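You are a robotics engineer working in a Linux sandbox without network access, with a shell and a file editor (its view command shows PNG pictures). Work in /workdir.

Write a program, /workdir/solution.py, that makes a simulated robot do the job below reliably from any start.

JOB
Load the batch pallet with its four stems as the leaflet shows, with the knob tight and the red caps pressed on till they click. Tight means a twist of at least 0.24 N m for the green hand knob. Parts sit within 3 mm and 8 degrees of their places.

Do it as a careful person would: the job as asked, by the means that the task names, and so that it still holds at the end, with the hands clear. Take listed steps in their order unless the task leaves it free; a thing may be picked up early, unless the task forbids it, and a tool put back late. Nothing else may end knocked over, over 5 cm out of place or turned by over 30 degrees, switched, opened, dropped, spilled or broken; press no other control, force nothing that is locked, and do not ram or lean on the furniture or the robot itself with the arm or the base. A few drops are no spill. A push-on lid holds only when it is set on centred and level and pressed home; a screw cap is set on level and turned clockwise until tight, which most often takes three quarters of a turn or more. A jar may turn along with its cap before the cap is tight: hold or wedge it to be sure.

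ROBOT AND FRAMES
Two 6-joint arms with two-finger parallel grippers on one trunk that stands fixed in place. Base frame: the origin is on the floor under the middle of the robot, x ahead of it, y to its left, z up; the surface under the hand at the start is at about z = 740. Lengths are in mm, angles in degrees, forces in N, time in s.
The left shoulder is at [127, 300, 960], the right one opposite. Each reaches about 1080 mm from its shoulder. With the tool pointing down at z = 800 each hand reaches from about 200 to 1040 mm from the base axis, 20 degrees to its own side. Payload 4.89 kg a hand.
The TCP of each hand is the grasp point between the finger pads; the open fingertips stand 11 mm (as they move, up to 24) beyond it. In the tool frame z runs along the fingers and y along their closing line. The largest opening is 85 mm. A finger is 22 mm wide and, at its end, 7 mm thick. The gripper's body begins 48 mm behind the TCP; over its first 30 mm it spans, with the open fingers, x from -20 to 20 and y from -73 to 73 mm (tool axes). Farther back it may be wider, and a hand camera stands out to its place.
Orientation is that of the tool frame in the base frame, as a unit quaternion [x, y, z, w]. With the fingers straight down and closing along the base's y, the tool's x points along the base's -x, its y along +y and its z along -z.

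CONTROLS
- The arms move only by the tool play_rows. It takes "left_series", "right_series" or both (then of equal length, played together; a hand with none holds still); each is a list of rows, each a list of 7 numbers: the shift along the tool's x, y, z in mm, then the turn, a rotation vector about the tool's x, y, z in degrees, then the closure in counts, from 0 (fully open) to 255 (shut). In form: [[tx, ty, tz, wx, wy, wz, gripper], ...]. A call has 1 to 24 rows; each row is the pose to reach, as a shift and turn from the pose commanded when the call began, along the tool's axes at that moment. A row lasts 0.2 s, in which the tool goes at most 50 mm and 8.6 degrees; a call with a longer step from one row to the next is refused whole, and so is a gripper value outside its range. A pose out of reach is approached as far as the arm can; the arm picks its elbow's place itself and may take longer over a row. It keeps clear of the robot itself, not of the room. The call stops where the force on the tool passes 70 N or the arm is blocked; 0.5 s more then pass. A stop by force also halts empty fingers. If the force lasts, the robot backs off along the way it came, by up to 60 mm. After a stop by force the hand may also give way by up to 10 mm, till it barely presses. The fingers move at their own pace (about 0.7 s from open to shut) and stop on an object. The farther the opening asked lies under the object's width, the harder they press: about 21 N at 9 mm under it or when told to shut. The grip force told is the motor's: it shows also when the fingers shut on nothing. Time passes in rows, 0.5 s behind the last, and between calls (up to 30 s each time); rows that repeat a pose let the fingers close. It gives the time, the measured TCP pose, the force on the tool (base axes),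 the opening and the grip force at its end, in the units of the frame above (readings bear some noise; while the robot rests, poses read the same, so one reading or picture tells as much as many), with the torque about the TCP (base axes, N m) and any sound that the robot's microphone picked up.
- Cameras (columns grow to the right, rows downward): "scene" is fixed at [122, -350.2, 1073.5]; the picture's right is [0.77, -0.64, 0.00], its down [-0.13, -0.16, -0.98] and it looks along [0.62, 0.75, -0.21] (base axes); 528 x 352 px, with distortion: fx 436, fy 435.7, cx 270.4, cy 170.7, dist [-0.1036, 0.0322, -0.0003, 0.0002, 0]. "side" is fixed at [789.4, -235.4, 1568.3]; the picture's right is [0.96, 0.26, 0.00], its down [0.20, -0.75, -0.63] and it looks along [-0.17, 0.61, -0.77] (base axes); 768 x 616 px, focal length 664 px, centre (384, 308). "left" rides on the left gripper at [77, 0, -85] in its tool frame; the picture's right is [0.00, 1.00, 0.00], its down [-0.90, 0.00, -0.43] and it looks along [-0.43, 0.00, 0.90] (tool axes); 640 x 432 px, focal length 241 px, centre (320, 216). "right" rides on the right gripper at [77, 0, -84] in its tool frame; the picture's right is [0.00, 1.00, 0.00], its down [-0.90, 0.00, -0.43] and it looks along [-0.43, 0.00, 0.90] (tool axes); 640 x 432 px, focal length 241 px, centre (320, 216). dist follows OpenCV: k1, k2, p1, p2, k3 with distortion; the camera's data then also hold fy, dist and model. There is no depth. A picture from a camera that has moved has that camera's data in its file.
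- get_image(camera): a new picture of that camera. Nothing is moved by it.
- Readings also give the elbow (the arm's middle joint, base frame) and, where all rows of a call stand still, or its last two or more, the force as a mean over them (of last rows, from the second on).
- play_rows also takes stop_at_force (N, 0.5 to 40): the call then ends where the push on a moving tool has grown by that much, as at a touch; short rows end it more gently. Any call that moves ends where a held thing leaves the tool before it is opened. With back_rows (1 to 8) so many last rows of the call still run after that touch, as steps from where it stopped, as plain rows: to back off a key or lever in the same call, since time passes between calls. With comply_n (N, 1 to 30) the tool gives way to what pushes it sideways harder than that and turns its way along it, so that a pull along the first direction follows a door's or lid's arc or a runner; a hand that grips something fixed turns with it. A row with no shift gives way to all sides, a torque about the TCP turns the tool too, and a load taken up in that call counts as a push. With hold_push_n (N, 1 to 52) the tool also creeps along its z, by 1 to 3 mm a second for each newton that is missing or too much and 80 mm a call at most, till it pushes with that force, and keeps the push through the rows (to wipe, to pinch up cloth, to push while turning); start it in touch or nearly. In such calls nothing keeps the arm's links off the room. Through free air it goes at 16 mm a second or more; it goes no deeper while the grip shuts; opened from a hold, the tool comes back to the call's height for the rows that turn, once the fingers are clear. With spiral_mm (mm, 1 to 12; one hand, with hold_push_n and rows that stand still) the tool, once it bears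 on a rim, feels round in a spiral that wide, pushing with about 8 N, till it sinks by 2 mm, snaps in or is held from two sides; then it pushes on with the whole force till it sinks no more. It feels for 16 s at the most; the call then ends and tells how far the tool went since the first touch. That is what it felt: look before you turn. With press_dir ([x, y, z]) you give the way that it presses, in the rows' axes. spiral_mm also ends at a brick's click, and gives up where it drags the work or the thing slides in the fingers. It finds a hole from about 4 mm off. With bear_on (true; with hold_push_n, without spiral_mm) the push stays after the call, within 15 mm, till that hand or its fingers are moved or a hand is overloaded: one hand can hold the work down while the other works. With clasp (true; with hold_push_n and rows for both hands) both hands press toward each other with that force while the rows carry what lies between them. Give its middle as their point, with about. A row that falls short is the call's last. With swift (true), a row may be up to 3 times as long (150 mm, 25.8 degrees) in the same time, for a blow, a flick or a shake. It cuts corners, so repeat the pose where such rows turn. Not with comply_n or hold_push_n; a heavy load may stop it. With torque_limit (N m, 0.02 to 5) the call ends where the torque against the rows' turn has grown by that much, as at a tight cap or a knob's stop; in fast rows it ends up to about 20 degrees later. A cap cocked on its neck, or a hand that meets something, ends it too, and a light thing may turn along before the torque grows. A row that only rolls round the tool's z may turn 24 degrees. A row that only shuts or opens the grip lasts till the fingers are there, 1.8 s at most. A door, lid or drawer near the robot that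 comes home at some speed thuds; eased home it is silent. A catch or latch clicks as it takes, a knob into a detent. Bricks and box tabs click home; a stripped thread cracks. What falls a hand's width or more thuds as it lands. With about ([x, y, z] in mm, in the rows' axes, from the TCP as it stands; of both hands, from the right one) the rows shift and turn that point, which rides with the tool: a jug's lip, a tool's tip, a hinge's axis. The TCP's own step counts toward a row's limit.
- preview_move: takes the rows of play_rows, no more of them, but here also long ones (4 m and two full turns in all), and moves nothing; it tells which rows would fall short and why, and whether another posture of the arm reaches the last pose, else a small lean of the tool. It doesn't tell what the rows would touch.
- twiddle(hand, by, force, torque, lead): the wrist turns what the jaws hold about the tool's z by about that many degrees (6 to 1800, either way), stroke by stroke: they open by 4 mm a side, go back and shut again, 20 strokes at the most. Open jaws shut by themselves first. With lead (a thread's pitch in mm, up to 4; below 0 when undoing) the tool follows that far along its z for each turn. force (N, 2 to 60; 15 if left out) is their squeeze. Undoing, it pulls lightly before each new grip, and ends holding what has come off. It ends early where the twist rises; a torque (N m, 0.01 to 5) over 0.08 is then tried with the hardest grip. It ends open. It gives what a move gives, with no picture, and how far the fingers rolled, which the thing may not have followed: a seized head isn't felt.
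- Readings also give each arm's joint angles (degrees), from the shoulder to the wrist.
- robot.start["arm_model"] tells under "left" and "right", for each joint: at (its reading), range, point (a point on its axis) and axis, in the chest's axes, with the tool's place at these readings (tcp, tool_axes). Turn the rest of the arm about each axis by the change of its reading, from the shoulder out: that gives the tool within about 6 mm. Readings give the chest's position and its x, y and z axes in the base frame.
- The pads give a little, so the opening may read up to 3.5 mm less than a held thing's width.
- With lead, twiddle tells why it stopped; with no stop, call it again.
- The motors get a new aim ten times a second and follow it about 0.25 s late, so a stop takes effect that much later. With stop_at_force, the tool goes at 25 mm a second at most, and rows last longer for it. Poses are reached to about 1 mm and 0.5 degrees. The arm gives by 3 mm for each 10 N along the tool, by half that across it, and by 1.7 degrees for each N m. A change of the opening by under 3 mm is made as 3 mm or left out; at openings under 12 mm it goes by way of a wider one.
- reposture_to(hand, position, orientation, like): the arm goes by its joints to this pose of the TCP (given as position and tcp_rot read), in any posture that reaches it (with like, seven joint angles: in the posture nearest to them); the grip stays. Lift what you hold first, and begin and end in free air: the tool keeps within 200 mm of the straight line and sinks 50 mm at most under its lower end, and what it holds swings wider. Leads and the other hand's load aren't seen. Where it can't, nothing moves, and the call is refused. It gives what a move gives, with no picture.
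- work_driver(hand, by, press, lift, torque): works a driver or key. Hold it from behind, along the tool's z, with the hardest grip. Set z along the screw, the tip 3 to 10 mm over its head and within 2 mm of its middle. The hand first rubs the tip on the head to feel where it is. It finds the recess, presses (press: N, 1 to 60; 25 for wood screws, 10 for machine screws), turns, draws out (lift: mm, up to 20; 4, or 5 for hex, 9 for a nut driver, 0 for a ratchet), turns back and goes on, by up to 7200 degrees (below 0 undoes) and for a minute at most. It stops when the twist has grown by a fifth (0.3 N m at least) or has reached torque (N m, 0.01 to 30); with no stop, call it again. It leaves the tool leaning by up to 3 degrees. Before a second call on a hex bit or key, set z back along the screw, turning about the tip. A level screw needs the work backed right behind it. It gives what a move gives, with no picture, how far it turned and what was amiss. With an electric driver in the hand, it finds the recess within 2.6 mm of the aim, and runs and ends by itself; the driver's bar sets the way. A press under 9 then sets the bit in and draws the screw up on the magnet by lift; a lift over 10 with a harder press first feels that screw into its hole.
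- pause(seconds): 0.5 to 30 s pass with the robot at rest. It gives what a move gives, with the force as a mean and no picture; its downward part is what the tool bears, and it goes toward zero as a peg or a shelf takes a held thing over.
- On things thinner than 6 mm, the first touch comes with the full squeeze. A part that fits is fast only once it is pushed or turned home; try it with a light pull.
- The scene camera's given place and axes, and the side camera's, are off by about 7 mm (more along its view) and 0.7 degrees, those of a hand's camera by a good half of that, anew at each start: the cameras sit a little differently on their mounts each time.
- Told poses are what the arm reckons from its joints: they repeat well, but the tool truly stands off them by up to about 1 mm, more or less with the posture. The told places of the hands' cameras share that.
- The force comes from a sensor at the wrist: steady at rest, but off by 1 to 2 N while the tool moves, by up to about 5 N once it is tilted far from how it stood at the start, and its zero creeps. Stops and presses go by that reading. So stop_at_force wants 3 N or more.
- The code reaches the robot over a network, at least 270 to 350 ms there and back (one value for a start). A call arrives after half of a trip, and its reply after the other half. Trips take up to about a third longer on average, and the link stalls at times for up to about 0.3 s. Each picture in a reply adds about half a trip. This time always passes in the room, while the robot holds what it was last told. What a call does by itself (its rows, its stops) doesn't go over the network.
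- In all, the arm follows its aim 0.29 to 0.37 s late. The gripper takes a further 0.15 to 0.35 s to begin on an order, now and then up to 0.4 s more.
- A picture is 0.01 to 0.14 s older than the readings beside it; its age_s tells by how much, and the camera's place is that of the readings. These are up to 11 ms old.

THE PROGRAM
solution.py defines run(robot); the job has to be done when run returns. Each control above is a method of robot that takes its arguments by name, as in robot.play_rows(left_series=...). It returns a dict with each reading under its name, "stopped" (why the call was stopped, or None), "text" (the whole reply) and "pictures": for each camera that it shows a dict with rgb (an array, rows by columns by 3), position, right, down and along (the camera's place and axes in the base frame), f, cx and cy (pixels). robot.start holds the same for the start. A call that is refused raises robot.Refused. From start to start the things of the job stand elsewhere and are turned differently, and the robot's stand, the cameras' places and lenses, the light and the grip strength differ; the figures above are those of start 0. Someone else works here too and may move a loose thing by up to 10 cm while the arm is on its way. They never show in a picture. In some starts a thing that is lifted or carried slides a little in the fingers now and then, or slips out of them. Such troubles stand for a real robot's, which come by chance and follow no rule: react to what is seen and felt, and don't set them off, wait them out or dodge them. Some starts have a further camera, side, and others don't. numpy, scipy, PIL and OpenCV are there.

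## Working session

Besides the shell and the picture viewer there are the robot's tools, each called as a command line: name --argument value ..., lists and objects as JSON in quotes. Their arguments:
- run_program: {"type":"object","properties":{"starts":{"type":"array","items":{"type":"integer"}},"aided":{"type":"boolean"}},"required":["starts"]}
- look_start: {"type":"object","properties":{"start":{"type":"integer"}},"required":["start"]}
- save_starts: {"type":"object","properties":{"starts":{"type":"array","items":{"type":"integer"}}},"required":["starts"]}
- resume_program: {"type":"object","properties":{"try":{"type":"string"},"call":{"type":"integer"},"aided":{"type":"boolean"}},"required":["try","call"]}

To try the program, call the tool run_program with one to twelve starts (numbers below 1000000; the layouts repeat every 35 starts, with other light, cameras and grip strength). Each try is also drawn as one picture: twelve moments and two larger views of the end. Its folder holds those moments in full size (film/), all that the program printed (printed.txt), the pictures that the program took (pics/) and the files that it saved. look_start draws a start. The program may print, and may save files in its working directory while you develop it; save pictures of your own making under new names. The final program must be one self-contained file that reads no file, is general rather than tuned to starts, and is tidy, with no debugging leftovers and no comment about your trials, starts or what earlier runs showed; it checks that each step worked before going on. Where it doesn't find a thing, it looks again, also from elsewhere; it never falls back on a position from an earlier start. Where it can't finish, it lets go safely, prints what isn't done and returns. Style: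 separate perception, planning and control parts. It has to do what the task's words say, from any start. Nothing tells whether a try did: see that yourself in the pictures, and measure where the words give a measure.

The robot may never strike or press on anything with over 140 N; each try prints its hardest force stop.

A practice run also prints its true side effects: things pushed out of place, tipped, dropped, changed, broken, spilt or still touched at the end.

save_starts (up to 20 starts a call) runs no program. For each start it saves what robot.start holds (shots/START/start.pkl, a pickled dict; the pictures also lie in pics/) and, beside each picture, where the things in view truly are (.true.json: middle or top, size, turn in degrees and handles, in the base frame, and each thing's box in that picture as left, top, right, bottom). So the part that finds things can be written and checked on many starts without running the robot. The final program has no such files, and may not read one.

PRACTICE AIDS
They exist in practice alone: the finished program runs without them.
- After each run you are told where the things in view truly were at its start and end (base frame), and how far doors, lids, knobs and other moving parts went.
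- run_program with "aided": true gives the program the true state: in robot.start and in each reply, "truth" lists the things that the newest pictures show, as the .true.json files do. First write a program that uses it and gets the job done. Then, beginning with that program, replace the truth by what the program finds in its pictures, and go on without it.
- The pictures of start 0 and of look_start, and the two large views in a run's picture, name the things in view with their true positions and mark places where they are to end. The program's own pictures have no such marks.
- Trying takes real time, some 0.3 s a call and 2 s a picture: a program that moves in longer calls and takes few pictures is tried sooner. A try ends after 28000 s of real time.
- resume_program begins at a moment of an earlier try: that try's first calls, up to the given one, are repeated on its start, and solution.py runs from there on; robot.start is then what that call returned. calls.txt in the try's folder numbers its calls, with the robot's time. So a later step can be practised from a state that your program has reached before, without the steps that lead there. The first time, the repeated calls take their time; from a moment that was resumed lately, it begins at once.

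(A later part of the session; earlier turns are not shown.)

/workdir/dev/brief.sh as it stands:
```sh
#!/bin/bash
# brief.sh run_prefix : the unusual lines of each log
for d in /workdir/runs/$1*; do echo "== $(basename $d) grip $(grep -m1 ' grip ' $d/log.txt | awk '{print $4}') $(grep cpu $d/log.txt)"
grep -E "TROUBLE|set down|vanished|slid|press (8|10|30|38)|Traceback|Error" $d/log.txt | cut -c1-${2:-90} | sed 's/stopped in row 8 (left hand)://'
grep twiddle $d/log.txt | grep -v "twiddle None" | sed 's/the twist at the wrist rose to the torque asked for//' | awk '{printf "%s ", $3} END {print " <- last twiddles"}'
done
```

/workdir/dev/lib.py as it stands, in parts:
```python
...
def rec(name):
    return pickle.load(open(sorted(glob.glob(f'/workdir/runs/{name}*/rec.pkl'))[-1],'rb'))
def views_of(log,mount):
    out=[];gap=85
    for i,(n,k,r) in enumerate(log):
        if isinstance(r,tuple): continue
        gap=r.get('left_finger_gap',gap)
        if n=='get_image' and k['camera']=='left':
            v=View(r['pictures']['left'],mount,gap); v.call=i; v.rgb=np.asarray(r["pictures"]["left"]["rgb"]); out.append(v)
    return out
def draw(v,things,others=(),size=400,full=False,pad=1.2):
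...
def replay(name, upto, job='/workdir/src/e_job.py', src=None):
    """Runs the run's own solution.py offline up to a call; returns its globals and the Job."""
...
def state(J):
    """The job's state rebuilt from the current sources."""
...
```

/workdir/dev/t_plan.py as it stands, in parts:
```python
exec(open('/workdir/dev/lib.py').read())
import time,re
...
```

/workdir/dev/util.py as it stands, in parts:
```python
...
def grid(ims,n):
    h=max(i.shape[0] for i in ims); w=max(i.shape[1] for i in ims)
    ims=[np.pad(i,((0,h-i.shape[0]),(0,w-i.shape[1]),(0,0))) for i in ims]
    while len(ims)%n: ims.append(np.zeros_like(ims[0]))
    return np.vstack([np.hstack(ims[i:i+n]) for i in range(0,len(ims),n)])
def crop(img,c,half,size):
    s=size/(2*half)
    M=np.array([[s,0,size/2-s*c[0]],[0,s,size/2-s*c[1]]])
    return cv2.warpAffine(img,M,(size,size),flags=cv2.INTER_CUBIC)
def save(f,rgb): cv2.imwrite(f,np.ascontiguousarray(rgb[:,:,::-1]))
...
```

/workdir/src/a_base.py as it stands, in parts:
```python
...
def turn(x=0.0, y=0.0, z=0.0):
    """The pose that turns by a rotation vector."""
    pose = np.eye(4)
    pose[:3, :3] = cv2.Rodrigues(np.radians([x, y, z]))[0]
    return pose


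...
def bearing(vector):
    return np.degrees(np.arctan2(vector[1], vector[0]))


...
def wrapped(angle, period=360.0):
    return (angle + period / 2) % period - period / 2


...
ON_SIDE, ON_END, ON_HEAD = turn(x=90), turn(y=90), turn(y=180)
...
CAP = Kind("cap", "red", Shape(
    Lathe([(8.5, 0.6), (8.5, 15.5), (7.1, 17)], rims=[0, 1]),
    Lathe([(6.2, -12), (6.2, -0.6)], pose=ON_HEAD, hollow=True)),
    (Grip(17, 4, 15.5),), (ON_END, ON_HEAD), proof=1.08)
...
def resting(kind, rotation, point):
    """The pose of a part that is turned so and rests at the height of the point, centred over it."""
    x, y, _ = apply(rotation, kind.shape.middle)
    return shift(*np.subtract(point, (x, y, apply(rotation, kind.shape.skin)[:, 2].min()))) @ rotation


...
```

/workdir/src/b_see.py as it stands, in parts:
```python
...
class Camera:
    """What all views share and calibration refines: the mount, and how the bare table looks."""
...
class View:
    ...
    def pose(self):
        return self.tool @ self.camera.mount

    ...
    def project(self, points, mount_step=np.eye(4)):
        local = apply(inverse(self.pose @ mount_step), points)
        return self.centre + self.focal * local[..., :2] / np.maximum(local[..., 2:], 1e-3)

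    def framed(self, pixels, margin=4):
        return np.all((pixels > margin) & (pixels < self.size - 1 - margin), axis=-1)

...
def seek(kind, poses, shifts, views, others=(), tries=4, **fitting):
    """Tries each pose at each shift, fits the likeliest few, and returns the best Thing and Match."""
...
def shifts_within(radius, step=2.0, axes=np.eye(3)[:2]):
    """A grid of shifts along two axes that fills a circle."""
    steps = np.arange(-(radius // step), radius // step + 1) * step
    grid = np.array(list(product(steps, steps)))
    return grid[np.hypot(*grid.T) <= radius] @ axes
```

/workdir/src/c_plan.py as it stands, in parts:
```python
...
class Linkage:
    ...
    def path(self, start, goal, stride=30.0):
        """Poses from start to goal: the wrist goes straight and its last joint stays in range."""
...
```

```bash
cd /workdir; cat src/b_see.py src/b2_find.py
```

```text
# =================================================================================================
# Perception: the hand camera's views, and fitting the shapes to their edges
# =================================================================================================

CLEAR_EDGE = 0.08  # contrast per pixel, relative to the brightness around, of a trusted edge
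DIRECTIONS = 8  # edge directions that a search tells apart

# How far a fit may shift and turn a thing, along and about three axes.
ON_TABLE = (5.0, 5.0, 0.0, 0.0, 0.0, 20.0)
ANYHOW = (5.0, 5.0, 5.0, 15.0, 15.0, 20.0)

# The map of the table: its first cell, the width of a cell and the number of cells along x and y.
MAP_ORIGIN, CELL, MAP_SHAPE = np.array([100.0, -350.0]), 2.0, (576, 726)


def cells(points):
    """The map's indices for these points."""
    index = np.rint((np.asarray(points)[..., :2] - MAP_ORIGIN) / CELL).astype(np.int32)
    return tuple(np.moveaxis(np.clip(index, 0, np.subtract(MAP_SHAPE, 1, dtype=np.int32)), -1, 0))


def round_brush(radius):
    steps = np.arange(-(radius // CELL), radius // CELL + 1) * CELL
    return np.uint8(np.hypot(*np.meshgrid(steps, steps)) <= radius + CELL / 2)


class Camera:
    """What all views share and calibration refines: the mount, and how the bare table looks."""

    def __init__(self):
        self.mount = CAMERA_MOUNT.copy()
        self.wood = np.zeros(3)


class View:
    """One picture of the hand camera, with the pose of the tool when it was taken."""

    def __init__(self, picture, camera, gap):
        told = shift(*picture["position"])
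        axes = np.column_stack([picture["right"], picture["down"], picture["along"]])
        told[:3, :3] = Rotation.from_matrix(axes).as_matrix()
        self.tool, self.camera = told @ inverse(CAMERA_MOUNT), camera
        self.hand = hand_shape(round(gap))
        self.focal, self.centre = picture["f"], np.array([picture["cx"], picture["cy"]]) - 0.5
        rgb = np.asarray(picture["rgb"], np.float32)
        if "dist" in picture:
            lens = np.array([[self.focal, 0, self.centre[0]], [0, picture["fy"], self.centre[1]],
                             [0, 0, 1]])
            rgb = cv2.undistort(rgb, lens, np.asarray(picture["dist"]), None, self.matrix)
        self.size = np.array(rgb.shape[1::-1])
        red, green, blue = np.moveaxis(cv2.GaussianBlur(rgb, (0, 0), 0.6), -1, 0)
        self.opponent = np.dstack([(red + green + blue) / 3, 1.3 * (red - green),
                                   1.3 * (blue - (red + green) / 2)])
        red, green, blue = np.log(np.array([red, green, blue]) + 6)
        self.tint = np.dstack([red - green, blue - green, (red + green + blue) / 3])

    @property
    def matrix(self):
        return np.array([[self.focal, 0, self.centre[0]], [0, self.focal, self.centre[1]], [0, 0, 1]])

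    @property
    def pose(self):
        return self.tool @ self.camera.mount

    @property
    def eye(self):
        return self.pose[:3, 3]

    def project(self, points, mount_step=np.eye(4)):
        local = apply(inverse(self.pose @ mount_step), points)
        return self.centre + self.focal * local[..., :2] / np.maximum(local[..., 2:], 1e-3)

    def framed(self, pixels, margin=4):
        return np.all((pixels > margin) & (pixels < self.size - 1 - margin), axis=-1)

    def shows(self, points, others=()):
        """Tells which points lie in the picture with neither the hand nor the others in front."""
        seen = self.framed(self.project(points))
        for shape, pose in [(self.hand, self.tool)] + [(thing.shape, thing.pose) for thing in others]:
            back = inverse(pose)
            seen[seen] = ~shape.hides(apply(back, points[seen]), apply(back, self.eye), -0.8)
        return seen

    def silhouette(self, shape, pose):
        mask = np.zeros(self.size[::-1], np.uint8)
        for solid in shape.solids:
            points = apply(pose, solid)
            points = points[(points - self.eye) @ self.pose[:3, 2] > 10]
            if len(points):
                cv2.fillConvexPoly(mask, cv2.convexHull(np.int32(self.project(points) + 0.5)), 1)
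        return mask

    def uncovered(self, things):
        """The pixels that show neither the hand nor one of the things."""
        mask = self.silhouette(self.hand, self.tool)
        for thing in things:
            mask |= self.silhouette(thing.shape, thing.pose)
        return cv2.dilate(mask, np.ones((5, 5), np.uint8)) == 0

    def coloured(self, colour):
        """The pixels of this colour, judged against the table's wood; "ground" includes its tape."""
        redder, bluer, lighter = np.moveaxis(self.tint - np.float32(self.camera.wood), -1, 0)
        neutral = (abs(redder + 0.16) < 0.11) & (abs(bluer - 0.26) < 0.14)
        return {"ground": (abs(redder + 0.01) < 0.11) & (bluer < 0.11),
                "grey": neutral & (lighter > -0.85),
                "black": neutral & (lighter < -0.6),
                "blue": (redder < -0.27) & (bluer > 0.46),
                "green": (redder < -0.38) & (bluer < 0.33),
                "red": redder > 0.38,
                "yellow": (abs(redder) < 0.22) & (bluer < -0.2)}[colour]

    def on_map(self, image, z):
        """The image as it falls on the map at height z; zero where it is seen only at a graze."""
        plane = np.array([[0, CELL, MAP_ORIGIN[0]], [CELL, 0, MAP_ORIGIN[1]], [0, 0, z], [0, 0, 1]])
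        mapped = cv2.warpPerspective(np.float32(image), self.matrix @ inverse(self.pose)[:3] @ plane,
                                     MAP_SHAPE[::-1], flags=cv2.INTER_NEAREST | cv2.WARP_INVERSE_MAP)
        row, column = (self.eye[:2] - MAP_ORIGIN) / CELL
        reach = 2 * (self.eye[2] - z) / CELL
        return mapped * cv2.circle(np.zeros(MAP_SHAPE, np.uint8), (int(column), int(row)),
                                   int(reach), 1, -1)

    def outline(self, things, others=(), spacing=2.5):
        """The visible edge points of the things, their pixels and the edges' normals there."""
        points, tangents = [], []
        for thing in things:
            scale = np.linalg.norm(thing.middle - self.eye) / self.focal
            spots, ways = thing.shape.edges(apply(inverse(thing.pose), self.eye), spacing * scale)
            spots = apply(thing.pose, spots)
            seen = self.shows(spots, [other for other in {*others, *things} if other is not thing])
            points.append(spots[seen])
            tangents.append(ways[seen] @ thing.pose[:3, :3].T)
        points = np.vstack(points)
        pixels = self.project(points)
        along = self.project(points + 0.1 * np.vstack(tangents)) - pixels
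        along /= np.maximum(np.linalg.norm(along, axis=1), 1e-9)[:, None]
        return points, pixels, along[:, ::-1] * (-1, 1)

    def contrast(self, pixels, normals, offsets):
        """The contrast across the edges, at evenly spaced offsets (pixels) along their normals."""
        step = offsets[1] - offsets[0]
        half = max(1, round(0.5 / step))
        stations = offsets[0] + step * np.arange(-half, len(offsets) + half)
        line = pixels[:, None] + stations[:, None] * normals[:, None]
        sideways = 0.8 * normals[:, None, ::-1] * (-1, 1)
        profile = sum(cv2.remap(self.opponent, (line + k * sideways).astype(np.float32), None,
                                cv2.INTER_CUBIC, borderMode=cv2.BORDER_REPLICATE)
                      for k in (-1, 0, 1)) / 3
        change = np.linalg.norm(profile[:, 2 * half:] - profile[:, :-2 * half], axis=-1)
        return change / (2 * half * step) / (profile[..., 0].mean(axis=1, keepdims=True) + 30)

    def nearest_edges(self, pixels, normals, reach):
        """For each pixel the way along its normal to the likeliest edge, and that edge's weight."""
        offsets = np.arange(-reach - 0.5, reach + 0.6, 0.25)
        contrast = self.contrast(pixels, normals, offsets)
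        before, here, after = contrast[:, :-2], contrast[:, 1:-1], contrast[:, 2:]
        merit = ((here >= before) & (here > after)) * here
        merit *= np.exp(-1.5 * (offsets[1:-1] / reach) ** 2)
        best = np.arange(len(pixels)), merit.argmax(axis=1)
        bend = np.minimum(before[best] - 2 * here[best] + after[best], -1e-9)
        offset = offsets[1:-1][best[1]] + 0.125 * np.clip((before[best] - after[best]) / bend, -2, 2)
        return offset, np.minimum(here[best] / CLEAR_EDGE, 1) ** 2 * (merit[best] > 0)

    @cached_property
    def edge_maps(self):
        """For each direction, how surely an edge with that normal runs by each pixel (0 to 255)."""
        dx, dy = (cv2.Sobel(self.opponent, cv2.CV_32F, *order, scale=1 / 8) for order in ((1, 0), (0, 1)))
        xx, xy, yy = (np.sum(a * b, axis=-1) for a, b in ((dx, dx), (dx, dy), (dy, dy)))
        clear = (CLEAR_EDGE * (self.opponent[..., 0] + 30)) ** 2
        maps = []
        for angle in np.arange(DIRECTIONS, dtype=np.float32) * np.pi / DIRECTIONS:
            across = np.cos(angle) ** 2 * xx + np.sin(2 * angle) * xy + np.sin(angle) ** 2 * yy
            sure = np.minimum(across / clear, 1) * (across / (xx + yy + 1e-6)) ** 3
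            maps.append(0.6 * cv2.dilate(sure, np.ones((3, 3), np.uint8)) + 0.4 * sure)
        return np.uint8(255 * np.clip(maps, 0, 1))

    def matches(self, things, others, shifts):
        """For each shift of the things, how many of their edge points meet edges, and of how many."""
        points, _, normals = self.outline(things, others, spacing=3.5)
        direction = np.rint(np.arctan2(normals[:, 1], normals[:, 0]) / np.pi * DIRECTIONS)
        lens = self.matrix @ inverse(self.pose)[:3]
        u, v, w = (np.float32(points @ row[:3] + row[3])[:, None] + np.float32(shifts @ row[:3])
                   for row in lens)
        column = np.clip(u / w + 0.5, 0, self.size[0] - 1).astype(int)
        row = np.clip(v / w + 0.5, 0, self.size[1] - 1).astype(int)
        met = self.edge_maps[direction.astype(int)[:, None] % DIRECTIONS, row, column]
        return met.sum(axis=0) / 255, len(points)


@dataclass
class Match:
    """How well a shape agrees with the views: the share of its edge points found, of so many."""
    share: float = 0.0
    count: int = 0

    @property
    def merit(self):
        return self.count * (self.share - 0.55)


def agreement(thing, view, others):
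    """The share of the thing's edge points that the view shows just where they should be."""
    _, pixels, normals = view.outline([thing], others)
    if not len(pixels):
        return 0.0
    offset, weight = view.nearest_edges(pixels, normals, 1.5)
    return float(np.mean(weight * (abs(offset) < 0.9)))


def fit(things, views, others=(), spread=ON_TABLE, pivot=None, reaches=(4, 2.5, 1.5),
        mount_spread=(0.0,) * 6):
    """Moves the things, as one body, onto the edges in the views and returns their Match.

    spread tells how far they may shift along and turn about the axes of the pivot, which else
    lies level in their middle; reaches tells how many pixels off an edge may lie in each round.
    With a mount_spread the camera's mount is fitted too.
    """
    spread = np.r_[spread, mount_spread]
    free = np.flatnonzero(spread)
    nudges = 1e-2 * np.eye(12)[free]
    pivot = shift(*things[0].middle) if pivot is None else pivot
    camera, first_mount = views[0].camera, views[0].camera.mount
    first_poses, total, match = [thing.pose for thing in things], np.zeros(12), Match()
    for reach in reaches:
        slopes, offsets, weights = [], [], []
        for view in views:
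            points, pixels, normals = view.outline(things, others)
            if len(points) < 8:
                continue
            offset, weight = view.nearest_edges(pixels, normals, reach)
            moved = [view.project(apply(pivot @ from_step(nudge[:6]) @ inverse(pivot), points),
                                  from_step(nudge[6:])) for nudge in nudges]
            slopes.append(np.sum((np.array(moved) - pixels) * normals, axis=-1).T / 1e-2)
            offsets.append(offset)
            weights.append(weight)
        if not slopes:
            return Match()
        slopes, offsets, weights = map(np.concatenate, (slopes, offsets, weights))
        step, prior = np.zeros(len(free)), 1 / spread[free] ** 2
        for softness in (reach, reach / 2, reach / 3, reach / 4, reach / 4):
            trust = weights / (1 + ((offsets - slopes @ step) / softness) ** 2)
            step = np.linalg.solve(slopes.T @ (slopes * trust[:, None]) + np.diag(prior),
                                   slopes.T @ (trust * offsets) - prior * total[free])
        total[free] += step
        for thing, pose in zip(things, first_poses):
            thing.pose = pivot @ from_step(total[:6]) @ inverse(pivot) @ pose
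        camera.mount = first_mount @ from_step(total[6:])
        match = Match(float(np.mean(weights * (abs(offsets - slopes @ step) < 0.9))), len(offsets))
    return match


def seek(kind, poses, shifts, views, others=(), tries=4, **fitting):
    """Tries each pose at each shift, fits the likeliest few, and returns the best Thing and Match."""
    guesses = []
    for pose in poses:
        met, count = zip(*(view.matches([Thing(kind, pose)], others, shifts) for view in views))
        met = np.sum(met, axis=0)
        guesses.append((met.max() - 0.5 * sum(count), shift(*shifts[met.argmax()]) @ pose))
    guesses.sort(key=lambda guess: -guess[0])
    things = [Thing(kind, pose) for _, pose in guesses[:tries]]
    return max(((thing, fit([thing], views, others, **fitting)) for thing in things),
               key=lambda result: result[1].merit if result[1].count else -np.inf)


def shifts_within(radius, step=2.0, axes=np.eye(3)[:2]):
    """A grid of shifts along two axes that fills a circle."""
    steps = np.arange(-(radius // step), radius // step + 1) * step
    grid = np.array(list(product(steps, steps)))
    return grid[np.hypot(*grid.T) <= radius] @ axes


# =================================================================================================
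# Perception: the scene, and finding things in it
# =================================================================================================

STATION_EDGE = -150.0  # to the right of this lies the neighbour's work


class Floor:
    """Where the table is bare, and where something unknown covers it."""

    CLUTTER = 28.0  # the height allowed for trays and the like
    RAMP = 1.9  # the slope allowed for what closes off the table at the back: leaflet and wall

    def __init__(self, views=(), table=0.0, things=()):
        self.bare, self.covered = np.zeros((2, *MAP_SHAPE), bool)
        for view in views:
            uncovered, ground = view.uncovered(things), view.coloured("ground")
            inner = cv2.erode(np.uint8(ground), np.ones((3, 3), np.uint8)) > 0
            bare = np.uint8(view.on_map(uncovered & inner, table))
            self.bare |= cv2.morphologyEx(bare, cv2.MORPH_OPEN, round_brush(4)) > 0
            self.covered |= view.on_map(uncovered & ~ground, table) > 0
        self.open, self.heights = self.layout()

    def layout(self):
        """Two maps: the open part of the table, and the heights that unknown things may have."""
        solid = cv2.morphologyEx(np.uint8(self.covered & ~self.bare), cv2.MORPH_OPEN, round_brush(4))
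        _, labels, stats, _ = cv2.connectedComponentsWithStats(np.uint8(self.bare))
        wood = self.bare & (stats[labels, cv2.CC_STAT_AREA] > 0.2 * self.bare.sum())
        before, behind = np.cumsum(wood, axis=0) == 0, np.cumsum(wood[::-1], axis=0)[::-1] == 0
        far = np.cumsum(wood, axis=0) > 0.5 * wood.sum(axis=0)
        _, labels = cv2.connectedComponents(solid * (far | behind))
        backdrop = np.isin(labels, labels[behind & (solid > 0)])
        depth = np.cumsum(np.cumsum(backdrop, axis=0) > 0, axis=0) * CELL
        top = cv2.erode(np.uint8(~before & (depth == 0)), round_brush(6)) > 0
        return top, np.float32(np.maximum(self.CLUTTER * solid, np.minimum(self.RAMP * depth, 400)))


class Scene:
    """All that is known of the workplace."""

    def __init__(self):
        self.table = 740.5
        self.floor = Floor()
        self.shelf = None  # the corner of the shelf that stands to the left of the arm
        self.pallet = None
        self.seats = leaflet_seats()
        self.loose = []

    @property
    def assembly(self):
        """The pallet and the parts that are in their seats."""
        return [thing for thing in [self.pallet] + [seat.part for seat in self.seats] if thing]

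    @property
    def things(self):
        return self.assembly + self.loose

    def pose_of(self, seat):
        """Where the seat's part belongs: on the part that it goes on, as that was seen to sit."""
        pose = self.pallet.pose @ seat.pose
        if seat.base:
            base = seat.base.part
            point = apply(base.pose, (0, 0, seat.pose[2, 3] - seat.base.pose[2, 3]))
            pose = placed(*point[:2], pose[2, 3], base.yaw)
        return pose

    def missing(self):
        """The kinds of which fewer parts are known than the seats need, with the shortfall."""
        return Counter(seat.kind for seat in self.seats) - Counter(thing.kind for thing in self.things)

    def crowds(self, thing):
        """Tells whether the thing would take up room that a known one has."""
        skin = apply(thing.pose, thing.shape.skin)
        return any(np.mean(other.shape.depth(apply(inverse(other.pose), skin)) > -1) > 0.3
                   for other in self.things if other is not thing)

    def shelf_distance(self, points):
        if self.shelf is None:
            return np.full(len(points), np.inf)
        return np.hypot(np.maximum(points[:, 0] - self.shelf[0], 0),
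                        np.maximum(self.shelf[1] - points[:, 1], 0))


def find_shelf(views):
    """The near corner of the shelf's upright, or None.

    Each face of the upright has a row of slots, and only on the row's true vertical line do the
    views agree about their pattern.
    """
    xs, ys, zs = np.arange(-20, 420, 2.0), np.arange(500, 800, 2.0), np.arange(640, 960, 4.0)
    agreement = np.zeros((len(xs), len(ys)), np.float32)
    brightness = [np.ascontiguousarray(view.tint[..., 2]) for view in views]
    for index, x in enumerate(xs):
        points = np.stack(np.broadcast_arrays(x, ys[:, None], zs), axis=-1)
        patterns = []
        for view, image in zip(views, brightness):
            line = cv2.remap(image, np.float32(view.project(points)), None, cv2.INTER_LINEAR,
                             borderValue=np.nan)
            pattern = line[:, 4:-4] - (line[:, :-8] + line[:, 8:]) / 2
            patterns.append(np.clip(np.nan_to_num(pattern), -0.5, 0.5))
        agreement[index] = np.min([np.mean(a * b, axis=1) for a, b in combinations(patterns, 2)], axis=0)
    agreement = cv2.dilate(agreement, np.ones((3, 3), np.uint8))
    both_rows = agreement[:-10, :-10] + agreement[10:, 10:]
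    row, column = np.unravel_index(cv2.blur(both_rows, (3, 3)).argmax(), both_rows.shape)
    dbg('shelf', both_rows.max(), agreement[row, column], agreement[row + 10, column + 10])
    return np.array([xs[row + 10], ys[column]]) if both_rows.max() > 0.1 else None


def wood_tint(views, table):
    """How the bare table looks: the commonest tint of its middle."""
    grid = np.array(list(product(range(450, 760, 5), range(0, 800, 5), [table])))
    tints = []
    for view in views:
        pixels = view.project(grid)
        columns, rows = np.int32(pixels[view.framed(pixels)].T)
        tints.append(view.tint[rows, columns][view.uncovered(())[rows, columns]])
    return np.median(np.vstack(tints), axis=0)


def votes(views, masks, z, things):
    """For each cell of the map at height z, the share of the views whose mask shows there."""
    uncovered = [view.uncovered(things) for view in views]
    shown = sum(view.on_map(free, z) for view, free in zip(views, uncovered))
    hits = sum(view.on_map(mask & free, z) for view, mask, free in zip(views, masks, uncovered))
    return hits / np.maximum(shown, min(2, len(views)))


def standing_out(share, radius, surround):
    """By how much the map's mean within the radius exceeds that in the ring round it."""
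    outer, inner = np.float32(round_brush(surround)), np.float32(round_brush(radius))
    inner = np.pad(inner, (len(outer) - len(inner)) // 2)
    return cv2.filter2D(share, -1, inner / inner.sum() - (outer - inner) / (outer - inner).sum())


def nearest_views(views, point, count=4):
    showing = [view for view in views if view.shows(np.array([point]))[0]]
    return sorted(showing, key=lambda view: np.linalg.norm(view.eye - point))[:count]


def find_pallet(views, table):
    """The pallet, turned as its peg hole tells, or None."""
    solid = votes(views, [~view.coloured("ground") for view in views], table + PALLET_TOP, ())
    roundness = standing_out(solid, PALLET_RADIUS - 1, PALLET_RADIUS + 25)
    centre = MAP_ORIGIN + CELL * np.array(np.unravel_index(roundness.argmax(), MAP_SHAPE))
    views = nearest_views(views, (*centre, table + PALLET_TOP), 3)
    if roundness.max() < 0.55 or not views:
        return None
    poses = [placed(*centre, table, yaw) for yaw in range(0, 90, 5)]
    pallet, match = seek(PALLET, poses, shifts_within(12), views, reaches=(6, 4, 2.5, 1.5))
    dbg('pallet', roundness.max(), match)
    return pallet


def calibrate(pallet, close, overview):
    """Fits the camera's mount together with the pallet, and tells whether that worked."""
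    camera = close[0].camera if close else None
    if len(close) < 2:
        return False
    match = fit([pallet], close + nearest_views(overview, pallet.middle, 6), (), (5, 5, 0, 0, 0, 10),
                reaches=(9, 7, 5, 3, 2, 1.5), mount_spread=(6, 6, 6, 1, 1, 1))
    turn_to_peg_hole(pallet, close)
    dbg('calib', match, as_step(inverse(CAMERA_MOUNT) @ camera.mount), pallet.pose[:3, 3], pallet.yaw)
    if match.share < 0.65:
        camera.mount = CAMERA_MOUNT
    return match.share >= 0.65


def turn_to_peg_hole(pallet, views):
    """Of the four quarter turns that suit the pockets, takes the one with a dark spot at the hole."""
    def darkness(pose):
        total = 0.0
        for view, (radius, sign) in product(views, ((1.0, -1), (2.5, -1), (6.5, 2))):
            pixels = view.project(apply(pose @ PEG_HOLE, ring(radius, 0, 2)[0]))
            shades = cv2.remap(view.tint, np.float32([pixels]), None, cv2.INTER_LINEAR,
                               borderMode=cv2.BORDER_REPLICATE)[0, :, 2]
            total += sign * np.median(shades) * view.shows(apply(pose @ PEG_HOLE, [(0, 0, 0)]))[0]
        return total

    dbg('hole', np.array([darkness(pallet.pose @ turn(z=yaw)) for yaw in range(0, 360, 90)]))
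    pallet.pose = max((pallet.pose @ turn(z=yaw) for yaw in range(0, 360, 90)), key=darkness)


def likely_spots(kind, views, scene):
    """Points on the table or the pallet where the kind's colour stands out, the best first."""
    masks = [view.coloured(kind.colour) for view in views]
    narrow, wide = np.sort(np.ptp(kind.shape.skin[:, :2], axis=0)) / 2
    deck = cv2.circle(np.zeros(MAP_SHAPE, np.uint8), np.int32(cells(scene.pallet.middle)[::-1]),
                      round(PALLET_RADIUS / CELL), 1, -1) > 0
    spots = []
    for level, region, known in ((scene.table, scene.floor.open & ~deck, scene.things),
                                 (scene.table + PALLET_TOP, deck, scene.things[1:])):
        share = votes(views, masks, level + 8, known)
        tape = cv2.morphologyEx(share, cv2.MORPH_OPEN, np.ones((round(170 / CELL), 1), np.uint8))
        score = standing_out(share - tape, narrow, wide + 14)
        peaks = region & (score > 0.2) & (score == cv2.dilate(score, round_brush(wide + 8)))
        spots += [(score[tuple(index)], np.r_[MAP_ORIGIN + CELL * index, level])
                  for index in np.argwhere(peaks)]
    return [spot for _, spot in sorted(spots, key=lambda item: -item[0]) if spot[1] > STATION_EDGE]


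def rest_poses(kind, tumbles, point):
    """Poses of a part that rests at the point in one of these ways, at every yaw that matters."""
    poses = []
    for tumble in tumbles:
        on_axis = abs(tumble[2, 2]) > 0.9
        period = 360 if not on_axis else 180 if kind.oblong else 1
        poses += [resting(kind, turn(z=yaw) @ tumble, point) for yaw in range(0, period, 12)]
    return poses


def identify(kind, spot, views, others, reach):
    """The part of this kind that best explains the views about the spot, and its Match."""
    upright, tumbled = [np.eye(4)], list(kind.tumbles)
    results = [seek(kind, rest_poses(kind, upright, spot), shifts_within(reach), views, others)]
    if results[0][1].share > 0.8:
        tumbled, spot = [t for t in tumbled if t is ON_HEAD], np.r_[results[0][0].middle[:2], spot[2]]
    else:
        reach = max(reach, 0.85 * kind.shape.radius)
    for tumble in tumbled:
        results.append(seek(kind, rest_poses(kind, [tumble], spot), shifts_within(reach), views,
                            others, tries=3))
    return max(results, key=lambda result: result[1].merit if result[1].count else -np.inf)


def distinctness(thing, views, others):
    """By how much more of the thing's silhouette has its colour than of a band round it."""
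    inside, around = [], []
    for view in views:
        body, free = view.silhouette(thing.shape, thing.pose), view.uncovered(others)
        distance = cv2.distanceTransform(1 - body, cv2.DIST_L2, 3)
        distance *= np.linalg.norm(thing.middle - view.eye) / view.focal
        coloured = view.coloured(thing.kind.colour)
        inside += list(coloured[free & (body > 0)])
        around += list(coloured[free & (distance > 3) & (distance < 12)])
    return np.mean(inside + [0]) - np.mean(around + [0])


def is_there(thing, match, views, others, allowance=0.0):
    """Tells whether the edges and the colour together prove a fitted part."""
    parts = [other for other in others if other.kind is not PALLET]
    if match.count < 25 or match.share < 0.5:
        return False
    evidence = match.share + distinctness(thing, views, parts) / 2
    dbg('   evidence', thing.kind.name, thing.middle, tilt_of(thing.pose), match, evidence)
    return evidence + allowance > thing.kind.proof


def find_parts(scene, views):
    """Adds the missing parts that the views show for sure; returns points worth a closer look."""
    doubts = []
    for kind in sorted(scene.missing(), key=lambda kind: (kind is STEM, -kind.shape.radius)):
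        unsure = []
        for spot in likely_spots(kind, views, scene)[:10 + 4 * scene.missing()[kind]]:
            near = nearest_views(views, spot + 10 * UP)
            if near and scene.missing()[kind]:
                thing, match = identify(kind, spot, near, scene.things, 10)
                if is_there(thing, match, near, scene.things) and not scene.crowds(thing):
                    scene.loose.append(thing)
                elif match.share > 0.45:
                    unsure.append((match.merit, thing.middle))
        unsure.sort(key=lambda doubt: -doubt[0])
        doubts += [point for _, point in unsure[:2 * scene.missing()[kind]]]
    return doubts
```

```bash
cd /workdir; grep -v "sits\|assembly" runs/022_start49/log.txt | awk -F'[][]' '$2>=290 && $2<=360'; cat dev/lib.py dev/util.py; ls runs/022_start49; dev/brief.sh 022
```

```text
[291]    part cap 0.92/59 [0.40 0.05 0.00 0.00 0.00 0.03]
[291]    evidence cap [737.1 385.3 748.7] 0.00 0.92/59 1.40
[294] grip 17.3 31.6 [0.1, 0.3, 0.5]
[295]    in hand 1.00 1.00/44 [-0.01 0.10 0.03 -0.00 -0.35 0.02]
[295] insert cap [53.5 [-0.28 0.21]]
[298]    in hand 0.95 0.93/44 [-0.05 0.05 -0.12 0.00 0.80 0.04]
[300] peck 0.99 [0.7, 0.8, 0.9] None
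[300] height 0.99
[301] press 23.0 None snap [401.7 368.3 861.2] [-3.6, 2.8, 22.2]
[302] eased [401.5 368.4 861.3] [3.6, 2.4, 2.6]
[305] pick cap [750.3 113.5 748.7] [15.0 [0.00 -0.00]] 34 True
[308]    part cap 0.91/57 [-0.03 -0.08 0.00 0.00 0.00 0.02]
[308]    evidence cap [750.3 113.4 748.7] 0.00 0.91/57 1.39
[311] grip 16.7 31.4 [0.1, 0.4, 0.7]
[312]    in hand 1.00 1.00/44 [-0.14 0.12 -0.01 -0.00 -0.15 0.06]
[312] insert cap [9.2 [-0.02 0.15]]
[313] TROUBLE the part slipped out of the fingers
[326]    evidence cap [714.7 133.3 749.0] 90.0 0.83/89 1.26
[326] loose [('peg', [487.0, 220.0, 758.0], 0), ('cap', [715.0, 133.0, 749.0], 90)]
[330]    evidence cap [715.7 133.7 749.0] 90.0 0.67/105 1.12
[330] loose [('peg', [487.0, 220.0, 758.0], 0), ('cap', [716.0, 134.0, 749.0], 90)]
[330] pick cap [715.7 133.7 749.0] [90.7 [-9.6 -15.2]] 30 False
[333]    part cap 0.37/77 [0.00 0.27 -0.66 -0.75 0.00 0.00]
[333]    evidence cap [714.2 133.3 749.0] 90.0 0.64/77 1.10
[333] TROUBLE there is no room to take the cap
[345]    evidence cap [715.5 132.7 749.0] 90.0 0.70/105 1.13
[345] loose [('peg', [487.0, 220.0, 758.0], 0), ('cap', [716.0, 133.0, 749.0], 90)]
[345] pick cap [715.5 132.7 749.0] [93.5 [39.9 2.5]] 30 True
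[348]    part cap 0.60/57 [0.00 -1.03 0.28 0.21 -0.00 -0.00]
[348]    evidence cap [714.5 132.4 749.0] 90.0 0.60/57 1.03
[351] grip 17.3 31.7 [4.0, 0.4, 1.9]
[352]    in hand 0.33 0.26/39 [0.12 0.03 -1.03 0.00 -0.70 -0.23]
[352]    slid 0.68/51 [6.1 0.04 8.6 0.02 10.7 -0.18]
[352] insert cap [8.8 [-6.1 38.8]]
[356]    in hand 0.63 0.66/54 [-0.00 0.02 0.51 -0.00 -0.53 -0.02]
[359] peck 14.0 [0.4, -2.5, -0.6] None
[360] press 8 None None [473.2 335.9 808.6] [-0.5, -4.8, 6.6]
import sys; sys.path.insert(0,'/workdir/dev')
from util import *
for _f in ('a_base','b_see','b2_find','b3_track','c_plan','d_control'): exec(compile(open(f'/workdir/src/{_f}.py').read(),f'/workdir/src/{_f}.py','exec'))
def dbg(*a): print(*[np.round(x, 2) if isinstance(x, (np.ndarray, float)) else x for x in a])
import glob
def rec(name):
    return pickle.load(open(sorted(glob.glob(f'/workdir/runs/{name}*/rec.pkl'))[-1],'rb'))
def views_of(log,mount):
    out=[];gap=85
    for i,(n,k,r) in enumerate(log):
        if isinstance(r,tuple): continue
        gap=r.get('left_finger_gap',gap)
        if n=='get_image' and k['camera']=='left':
            v=View(r['pictures']['left'],mount,gap); v.call=i; v.rgb=np.asarray(r["pictures"]["left"]["rgb"]); out.append(v)
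    return out
def draw(v,things,others=(),size=400,full=False,pad=1.2):
    uv=np.vstack([v.outline([t],others)[1] for t in things]) if things else np.zeros((0,2))
    img=v.rgb
    if full or not len(uv):
        im=img.copy()
        for q in uv: im[int(round(q[1])),int(round(q[0]))]=(0,255,255)
        return im
    c=(uv.max(0)+uv.min(0))/2; half=(uv.max(0)-uv.min(0)).max()/2*pad+3
    im=crop(img,c,half,size).copy()
    for q in (uv-c)*size/2/half+size/2: cv2.circle(im,(int(q[0]*16),int(q[1]*16)),14,(0,255,255),-1,cv2.LINE_AA,4)
    return im
def replay(name, upto, job='/workdir/src/e_job.py', src=None):
    """Runs the run's own solution.py offline up to a call; returns its globals and the Job."""
    class Stop(BaseException): pass
    log=rec(name); G={'OFFLINE':True}
    code=open(src or sorted(glob.glob(f'/workdir/runs/{name}*/solution.py'))[-1]).read().split('# ---- development harness')[0]
    exec(compile(code,'solution','exec'),G); G['dbg']=lambda *a:None
    class R:
        start=log[0][2]; i=0
        class Refused(Exception): pass
        def __getattr__(s,n):
            def call(**k):
                R.i+=1
                if R.i>upto: raise Stop
                assert log[R.i][0]==n,(R.i,n,log[R.i][0])
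                if isinstance(log[R.i][2],tuple): raise R.Refused(log[R.i][2][1])
                return log[R.i][2]
            return call
    J=G['Job'](R())
    try: J.work()
    except Stop: pass
    return G,J,log
def state(J):
    """The job's state rebuilt from the current sources."""
    kinds={k.name:k for k in (PALLET,NEST,STEM,DISC,WASHER,KNOB,CAP,PEG)}
    sc=Scene(); old=J.scene; m={id(t):Thing(kinds[t.kind.name],t.pose) for t in old.things}
    sc.pallet=m[id(old.pallet)]; sc.loose=[m[id(t)] for t in old.loose]; sc.shelf=old.shelf
    sc.floor.__dict__.update(old.floor.__dict__)
    for a,b in zip(sc.seats,old.seats): a.part=m[id(b.part)] if b.part else None; a.done=b.done
    cam=Camera(); cam.mount=J.hand.camera.mount; cam.wood=J.hand.camera.wood
    return sc,cam,(m[id(J.load)] if J.load else None)
import numpy as np, cv2, pickle
def proj(p,X):
    d=np.asarray(X,float)-p['position']
    z=d@p['along']
    return np.stack([p['cx']+p['f']*(d@p['right'])/z,p['cy']+p['f']*(d@p['down'])/z],-1)
def grid(ims,n):
    h=max(i.shape[0] for i in ims); w=max(i.shape[1] for i in ims)
    ims=[np.pad(i,((0,h-i.shape[0]),(0,w-i.shape[1]),(0,0))) for i in ims]
    while len(ims)%n: ims.append(np.zeros_like(ims[0]))
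    return np.vstack([np.hstack(ims[i:i+n]) for i in range(0,len(ims),n)])
def crop(img,c,half,size):
    s=size/(2*half)
    M=np.array([[s,0,size/2-s*c[0]],[0,s,size/2-s*c[1]]])
    return cv2.warpAffine(img,M,(size,size),flags=cv2.INTER_CUBIC)
def save(f,rgb): cv2.imwrite(f,np.ascontiguousarray(rgb[:,:,::-1]))
def ortho(p,z,x0,x1,y0,y1,res=1.0):
    xs=np.arange(x1,x0,-res); ys=np.arange(y1,y0,-res)
    X,Y=np.meshgrid(xs,ys,indexing='ij')
    P=np.stack([X,Y,np.full_like(X,z)],-1)
    uv=proj(p,P).astype(np.float32)-.5
    uv[((P-p['position'])@p['along'])<10]=-99
    return cv2.remap(p['rgb'],uv[...,0],uv[...,1],cv2.INTER_LINEAR)
def truth(i):
    import glob,json
    T={}
    for f in glob.glob(f'/workdir/shots/{i}/pics/*.true.json'):
        for t in json.load(open(f))['things']: T[(t['name'],tuple(t['centre']))]=t
    return list(T.values())
calls.txt
film
film.png
log.txt
pics
printed.txt
rec.pkl
solution.py
== 022_start35 grip 24.9 [351] cpu 39.0
[86] press 8 None None [711.8 453.4 790.7] [12.8, 3.5, 6.4]
[319] press 8  it sank and bears again, or is held from two s
98.0 0.00  <- last twiddles
== 022_start36 grip 29.6 [376] cpu 44.4
[67] press 8  it sank and bears again, or is held from two si
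[84] press 8 None None [554.3 467.6 788.3] [2.1, -9.8, 8.4]
[96] set down [699.9 400.0 740.2]
[119] press 8  it sank and bears again, or is held from two s
[140]    slid 0.60/143 [1.00 0.60 -1.00 0.22 5.3 -5.1]
98.0 0.00  <- last twiddles
== 022_start37 grip 36.0 [344] cpu 43.0
[50] press 8  it sank and bears again, or is held from two si
[261] press 8  it sank and bears again, or is held from two s
95.0 11.0  <- last twiddles
== 022_start40 grip 24.9 [437] cpu 51.2
[52] press 8 None None [595.3 379.6 788.8] [3.8, 13.3, 1.8]
[65] TROUBLE the part slipped out of the fingers
[213] TROUBLE the stem didn't go into its seat
[241] TROUBLE the stem didn't go into its seat
[247] set down [460.0 539.9 740.3]
141.0 0.00  <- last twiddles
== 022_start41 grip 25.7 [347] cpu 40.1
342.0 0.00  <- last twiddles
== 022_start42 grip 31.0 [347] cpu 42.3
[99] press 8  it sank and bears again, or is held from two si
[279] press 8  it sank and bears again, or is held from two s
[336] press 10 None None [623.0 376.8 793.9] [0.9, -0.6, 11.1]
141.0 0.00  <- last twiddles
== 022_start43 grip 21.0 [356] cpu 40.8
[302] TROUBLE the part slipped out of the fingers
157.0 0.00  <- last twiddles
== 022_start44 grip 27.6 [368] cpu 43.6
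[217] TROUBLE the fingers got no proper hold of the knob
[228]    vanished knob [635.4 776.3 751.6] 0.02/133
[228] TROUBLE a part is no longer where it was
141.0 0.00  <- last twiddles
== 022_start45 grip 40.9 [341] cpu 43.0
[66] press 8  it sank and bears again, or is held from two si
131.0 0.00  <- last twiddles
== 022_start46 grip 26.1 [348] cpu 39.6
[67] press 8  it sank and bears again, or is held from two si
[317] press 8  it sank and bears again, or is held from two s
141.0 54.0 0.00  <- last twiddles
== 022_start47 grip 39.7 [338] cpu 45.7
140.0 0.00  <- last twiddles
== 022_start49 grip 32.2 [443] cpu 56.3
[66] press 8 None None [434.7 439.9 790.5] [-5.0, -17.3, 11.6]
[105] press 8 None None [472.1 333.9 788.6] [-0.9, 0.2, 6.0]
[313] TROUBLE the part slipped out of the fingers
[333] TROUBLE there is no room to take the cap
[352]    slid 0.68/51 [6.1 0.04 8.6 0.02 10.7 -0.18]
[360] press 8 None None [473.2 335.9 808.6] [-0.5, -4.8, 6.6]
[364]    slid 0.71/61 [-4.0 0.38 -1.60 0.00 4.5 -1.91]
[367] press 8 None None [486.8 339.2 866.5] [0.5, -4.4, 6.3]
[371]    slid 0.60/68 [-1.88 0.35 4.7 0.00 1.39 -1.38]
[375] press 8 None None [488.0 337.1 862.4] [-3.2, 1.6, 5.3]
[377] TROUBLE the cap didn't go into its seat
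[386]    slid 0.65/71 [5.8 0.19 8.2 -0.12 -31.4 -0.45]
[392] press 8  it sank and bears again, or is held from two s
[399] press 8  it sank and bears again, or is held from two s
[406] press 8  it sank and bears again, or is held from two s
[408] TROUBLE the cap didn't go into its seat
[415] TROUBLE there is no room to set the cap down
[422] TROUBLE there is no room to set the cap down
[429] TROUBLE there is no room to set the cap down
[436] TROUBLE there is no room to set the cap down
[443] TROUBLE there is no room to set the cap down
96.0 13.0  <- last twiddles
```

```bash
cd /workdir; cat > dev/t_49.py <<'E'
exec(open('/workdir/dev/lib.py').read())
log=rec('022_start49')
cam=Camera()
V={v.call:v for v in views_of(log,cam)}
print([c for c in V if c>312 and c<412])
ims=[]
P=np.array([715.5,133,749.])
for c in [c for c in V if 313<c<=352]:
    v=V[c]; uv=v.project(P[None])[0]
    if v.framed(uv):
        sc=np.linalg.norm(v.eye-P)/v.focal
        im=crop(v.rgb,uv,32/sc,300).copy(); cv2.putText(im,str(c),(5,20),0,.7,(0,255,0),2); ims.append(im)
for c in [c for c in V if 352<c<=412][:12]:
    v=V[c]; uv=v.project(v.tool[:3,3][None]+v.tool[:3,2]*15)[0]
    im=crop(v.rgb,uv,70,300).copy(); cv2.putText(im,str(c),(5,20),0,.7,(0,255,0),2); ims.append(im)
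save('/tmp/a.png',grid(ims[:24],6))
E
python3 dev/t_49.py
```

```text
[315, 317, 319, 322, 324, 326, 328, 330, 333, 337, 339, 341, 343, 345, 348, 352, 356, 364, 371, 380, 382, 384, 386, 389, 396, 403, 411]
```

View /tmp/a.png

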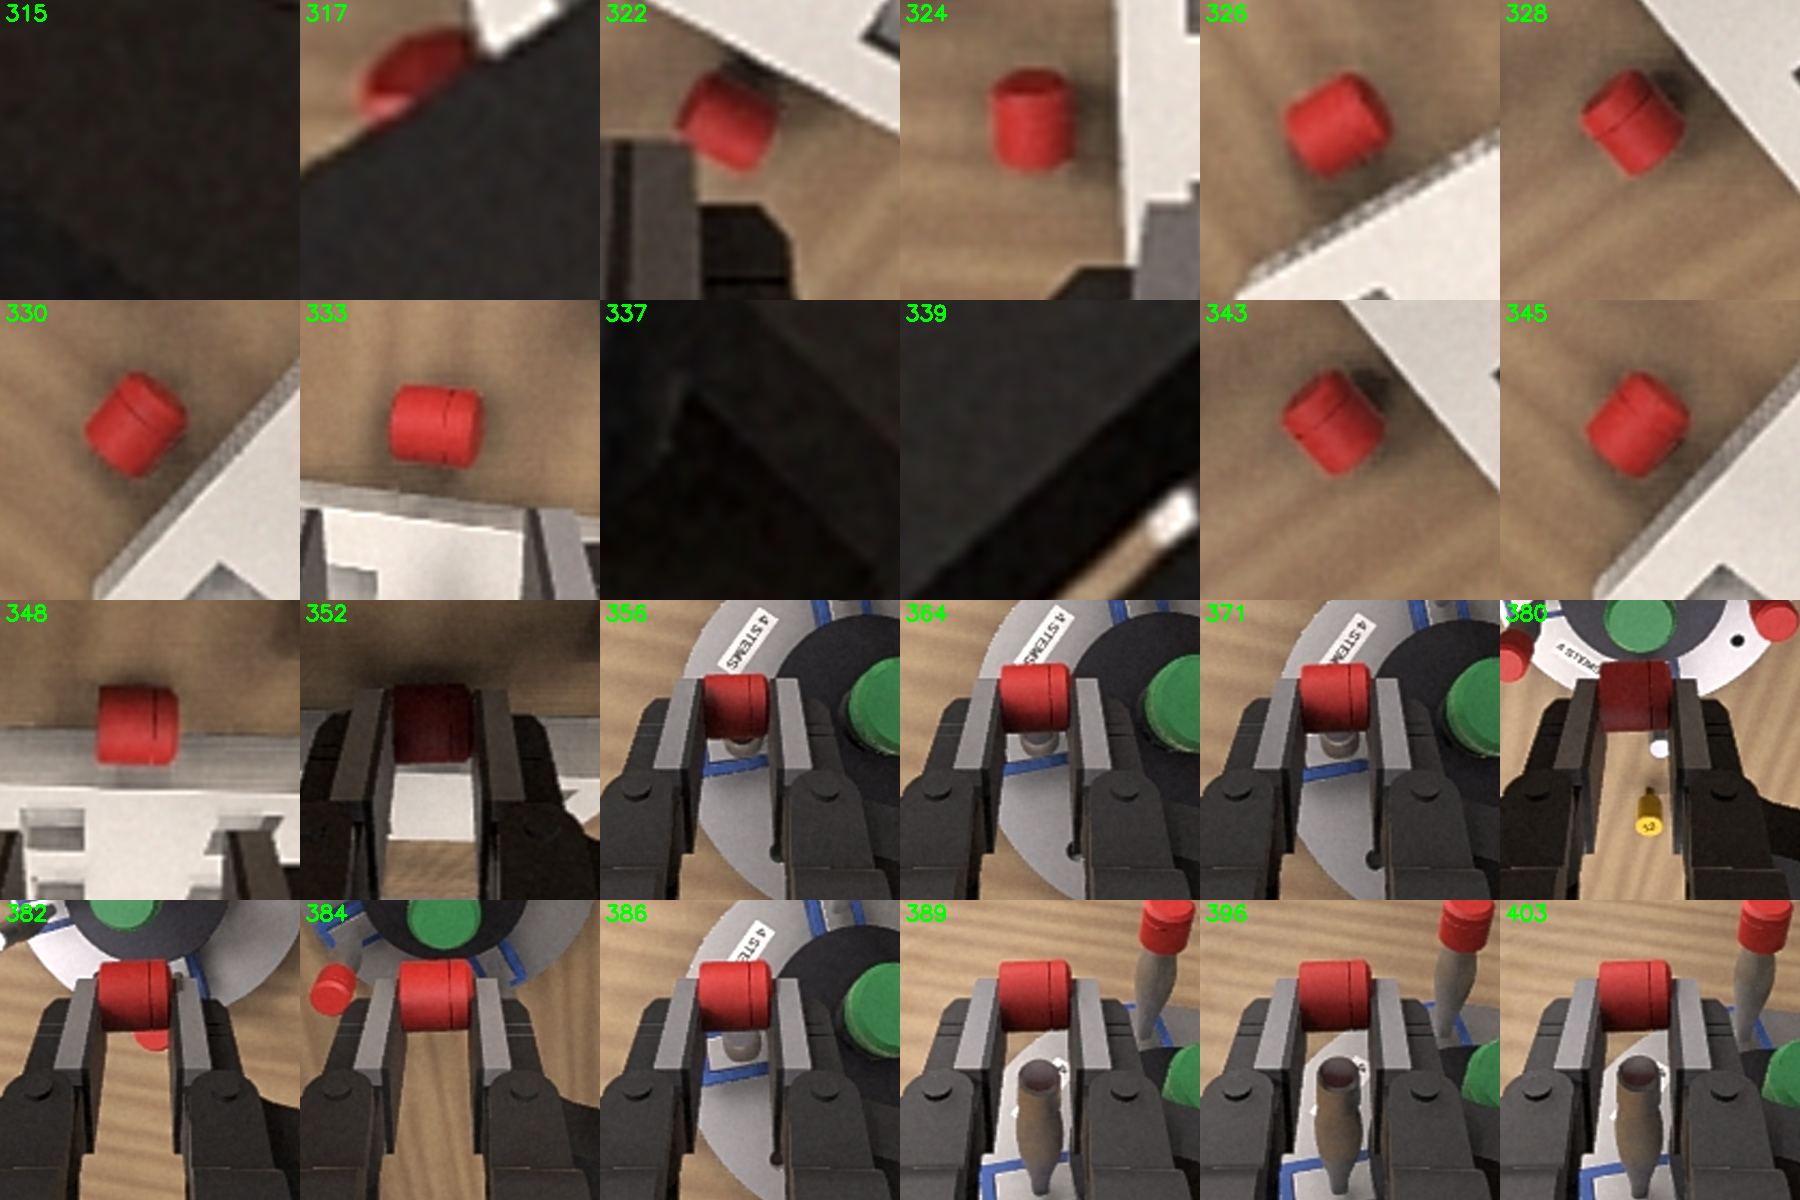

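```bash
cd /workdir; cat > dev/t_49b.py <<'E'
exec(open('/workdir/dev/lib.py').read())
import os
if not os.path.exists('/tmp/s49.pkl'):
    G,J,log=replay('022_start49',330)
    sc,cam,load=state(J)
    pickle.dump((cam.mount,cam.wood,[(t.kind.name,t.pose) for t in sc.things],sc.floor.__dict__,sc.shelf),open('/tmp/s49.pkl','wb'))
mount,wood,things,fl,shelf=pickle.load(open('/tmp/s49.pkl','rb'))
log=rec('022_start49'); cam=Camera(); cam.mount=mount; cam.wood=wood
V={v.call:v for v in views_of(log,cam)}
for calls in ([322,324,326],[328,330],[333],[348],[328,330,333,348]):
    vs=[V[c] for c in calls]; out=[]
    for yaw in range(0,360,30):
        t,m=seek(CAP,[resting(CAP,turn(z=yaw)@ON_END,(715,133,740.5))],shifts_within(4,1),vs)
        out.append((round(m.merit,1),round(bearing(t.pose[:3,2])),round(m.share,2),m.count,t))
    out.sort(key=lambda o:-o[0]); print(calls,[o[:4] for o in out])
ims=[]
for o in [out[0]]+[o for o in out if abs(wrapped(o[1]-out[0][1]))>45][:3]:
    ims+=[draw(V[c],[o[4]],size=300,pad=1.6) for c in (324,328,330,333,348)]
save('/tmp/a.png',grid(ims,5))
E
python3 dev/t_49b.py
```

```text
Looking again: the part slipped out of the fingers.
[322, 324, 326] [(31.8, -5, 0.83, 115), (27.9, -12, 0.79, 115), (18.1, -93, 0.72, 107), (17.7, 177, 0.8, 72), (16.5, 92, 0.73, 90), (10.8, 80, 0.67, 89), (10.7, -173, 0.7, 73), (9.4, 103, 0.65, 92), (9.2, -109, 0.65, 89), (9.0, 167, 0.68, 70), (4.1, 19, 0.59, 112), (2.9, -73, 0.58, 108)]
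[328, 330] [(20.8, -180, 0.81, 80), (12.5, -4, 0.65, 130), (11.8, 91, 0.66, 105), (7.8, -88, 0.62, 105), (3.4, -36, 0.58, 130), (-1.2, 164, 0.53, 79), (-1.8, 21, 0.54, 130), (-2.9, -158, 0.51, 79), (-4.4, -70, 0.51, 103), (-5.7, 71, 0.49, 104), (-5.8, 102, 0.5, 105), (-15.9, -128, 0.37, 90)]
[333] [(7.9, 179, 0.72, 46), (5.6, -3, 0.62, 77), (1.4, -105, 0.58, 47), (-0.2, -94, 0.55, 46), (-5.4, -59, 0.43, 46), (-6.4, 155, 0.41, 46), (-6.9, -155, 0.4, 47), (-11.5, -29, 0.4, 77), (-11.6, 115, 0.4, 78), (-11.9, 93, 0.4, 77), (-12.5, 24, 0.39, 77), (-17.2, 63, 0.33, 78)]
[348] [(24.6, -180, 0.87, 77), (9.6, 173, 0.68, 77), (8.8, 1, 0.75, 44), (3.2, 27, 0.59, 77), (2.6, -17, 0.6, 47), (-0.2, 93, 0.55, 77), (-0.8, -147, 0.53, 48), (-2.0, -90, 0.51, 56), (-4.6, -63, 0.47, 57), (-8.7, 113, 0.44, 77), (-12.6, 66, 0.39, 77), (-15.5, -111, 0.28, 57)]
[328, 330, 333, 348] [(51.5, -179, 0.8, 203), (7.7, 0, 0.58, 251), (-4.2, -91, 0.53, 207), (-12.0, 91, 0.5, 259), (-13.4, 166, 0.48, 203), (-14.9, 22, 0.5, 284), (-21.7, -157, 0.42, 173), (-29.7, -29, 0.43, 256), (-30.1, -114, 0.41, 209), (-34.4, -67, 0.38, 206), (-35.9, 111, 0.41, 260), (-45.0, 63, 0.38, 258)]
```

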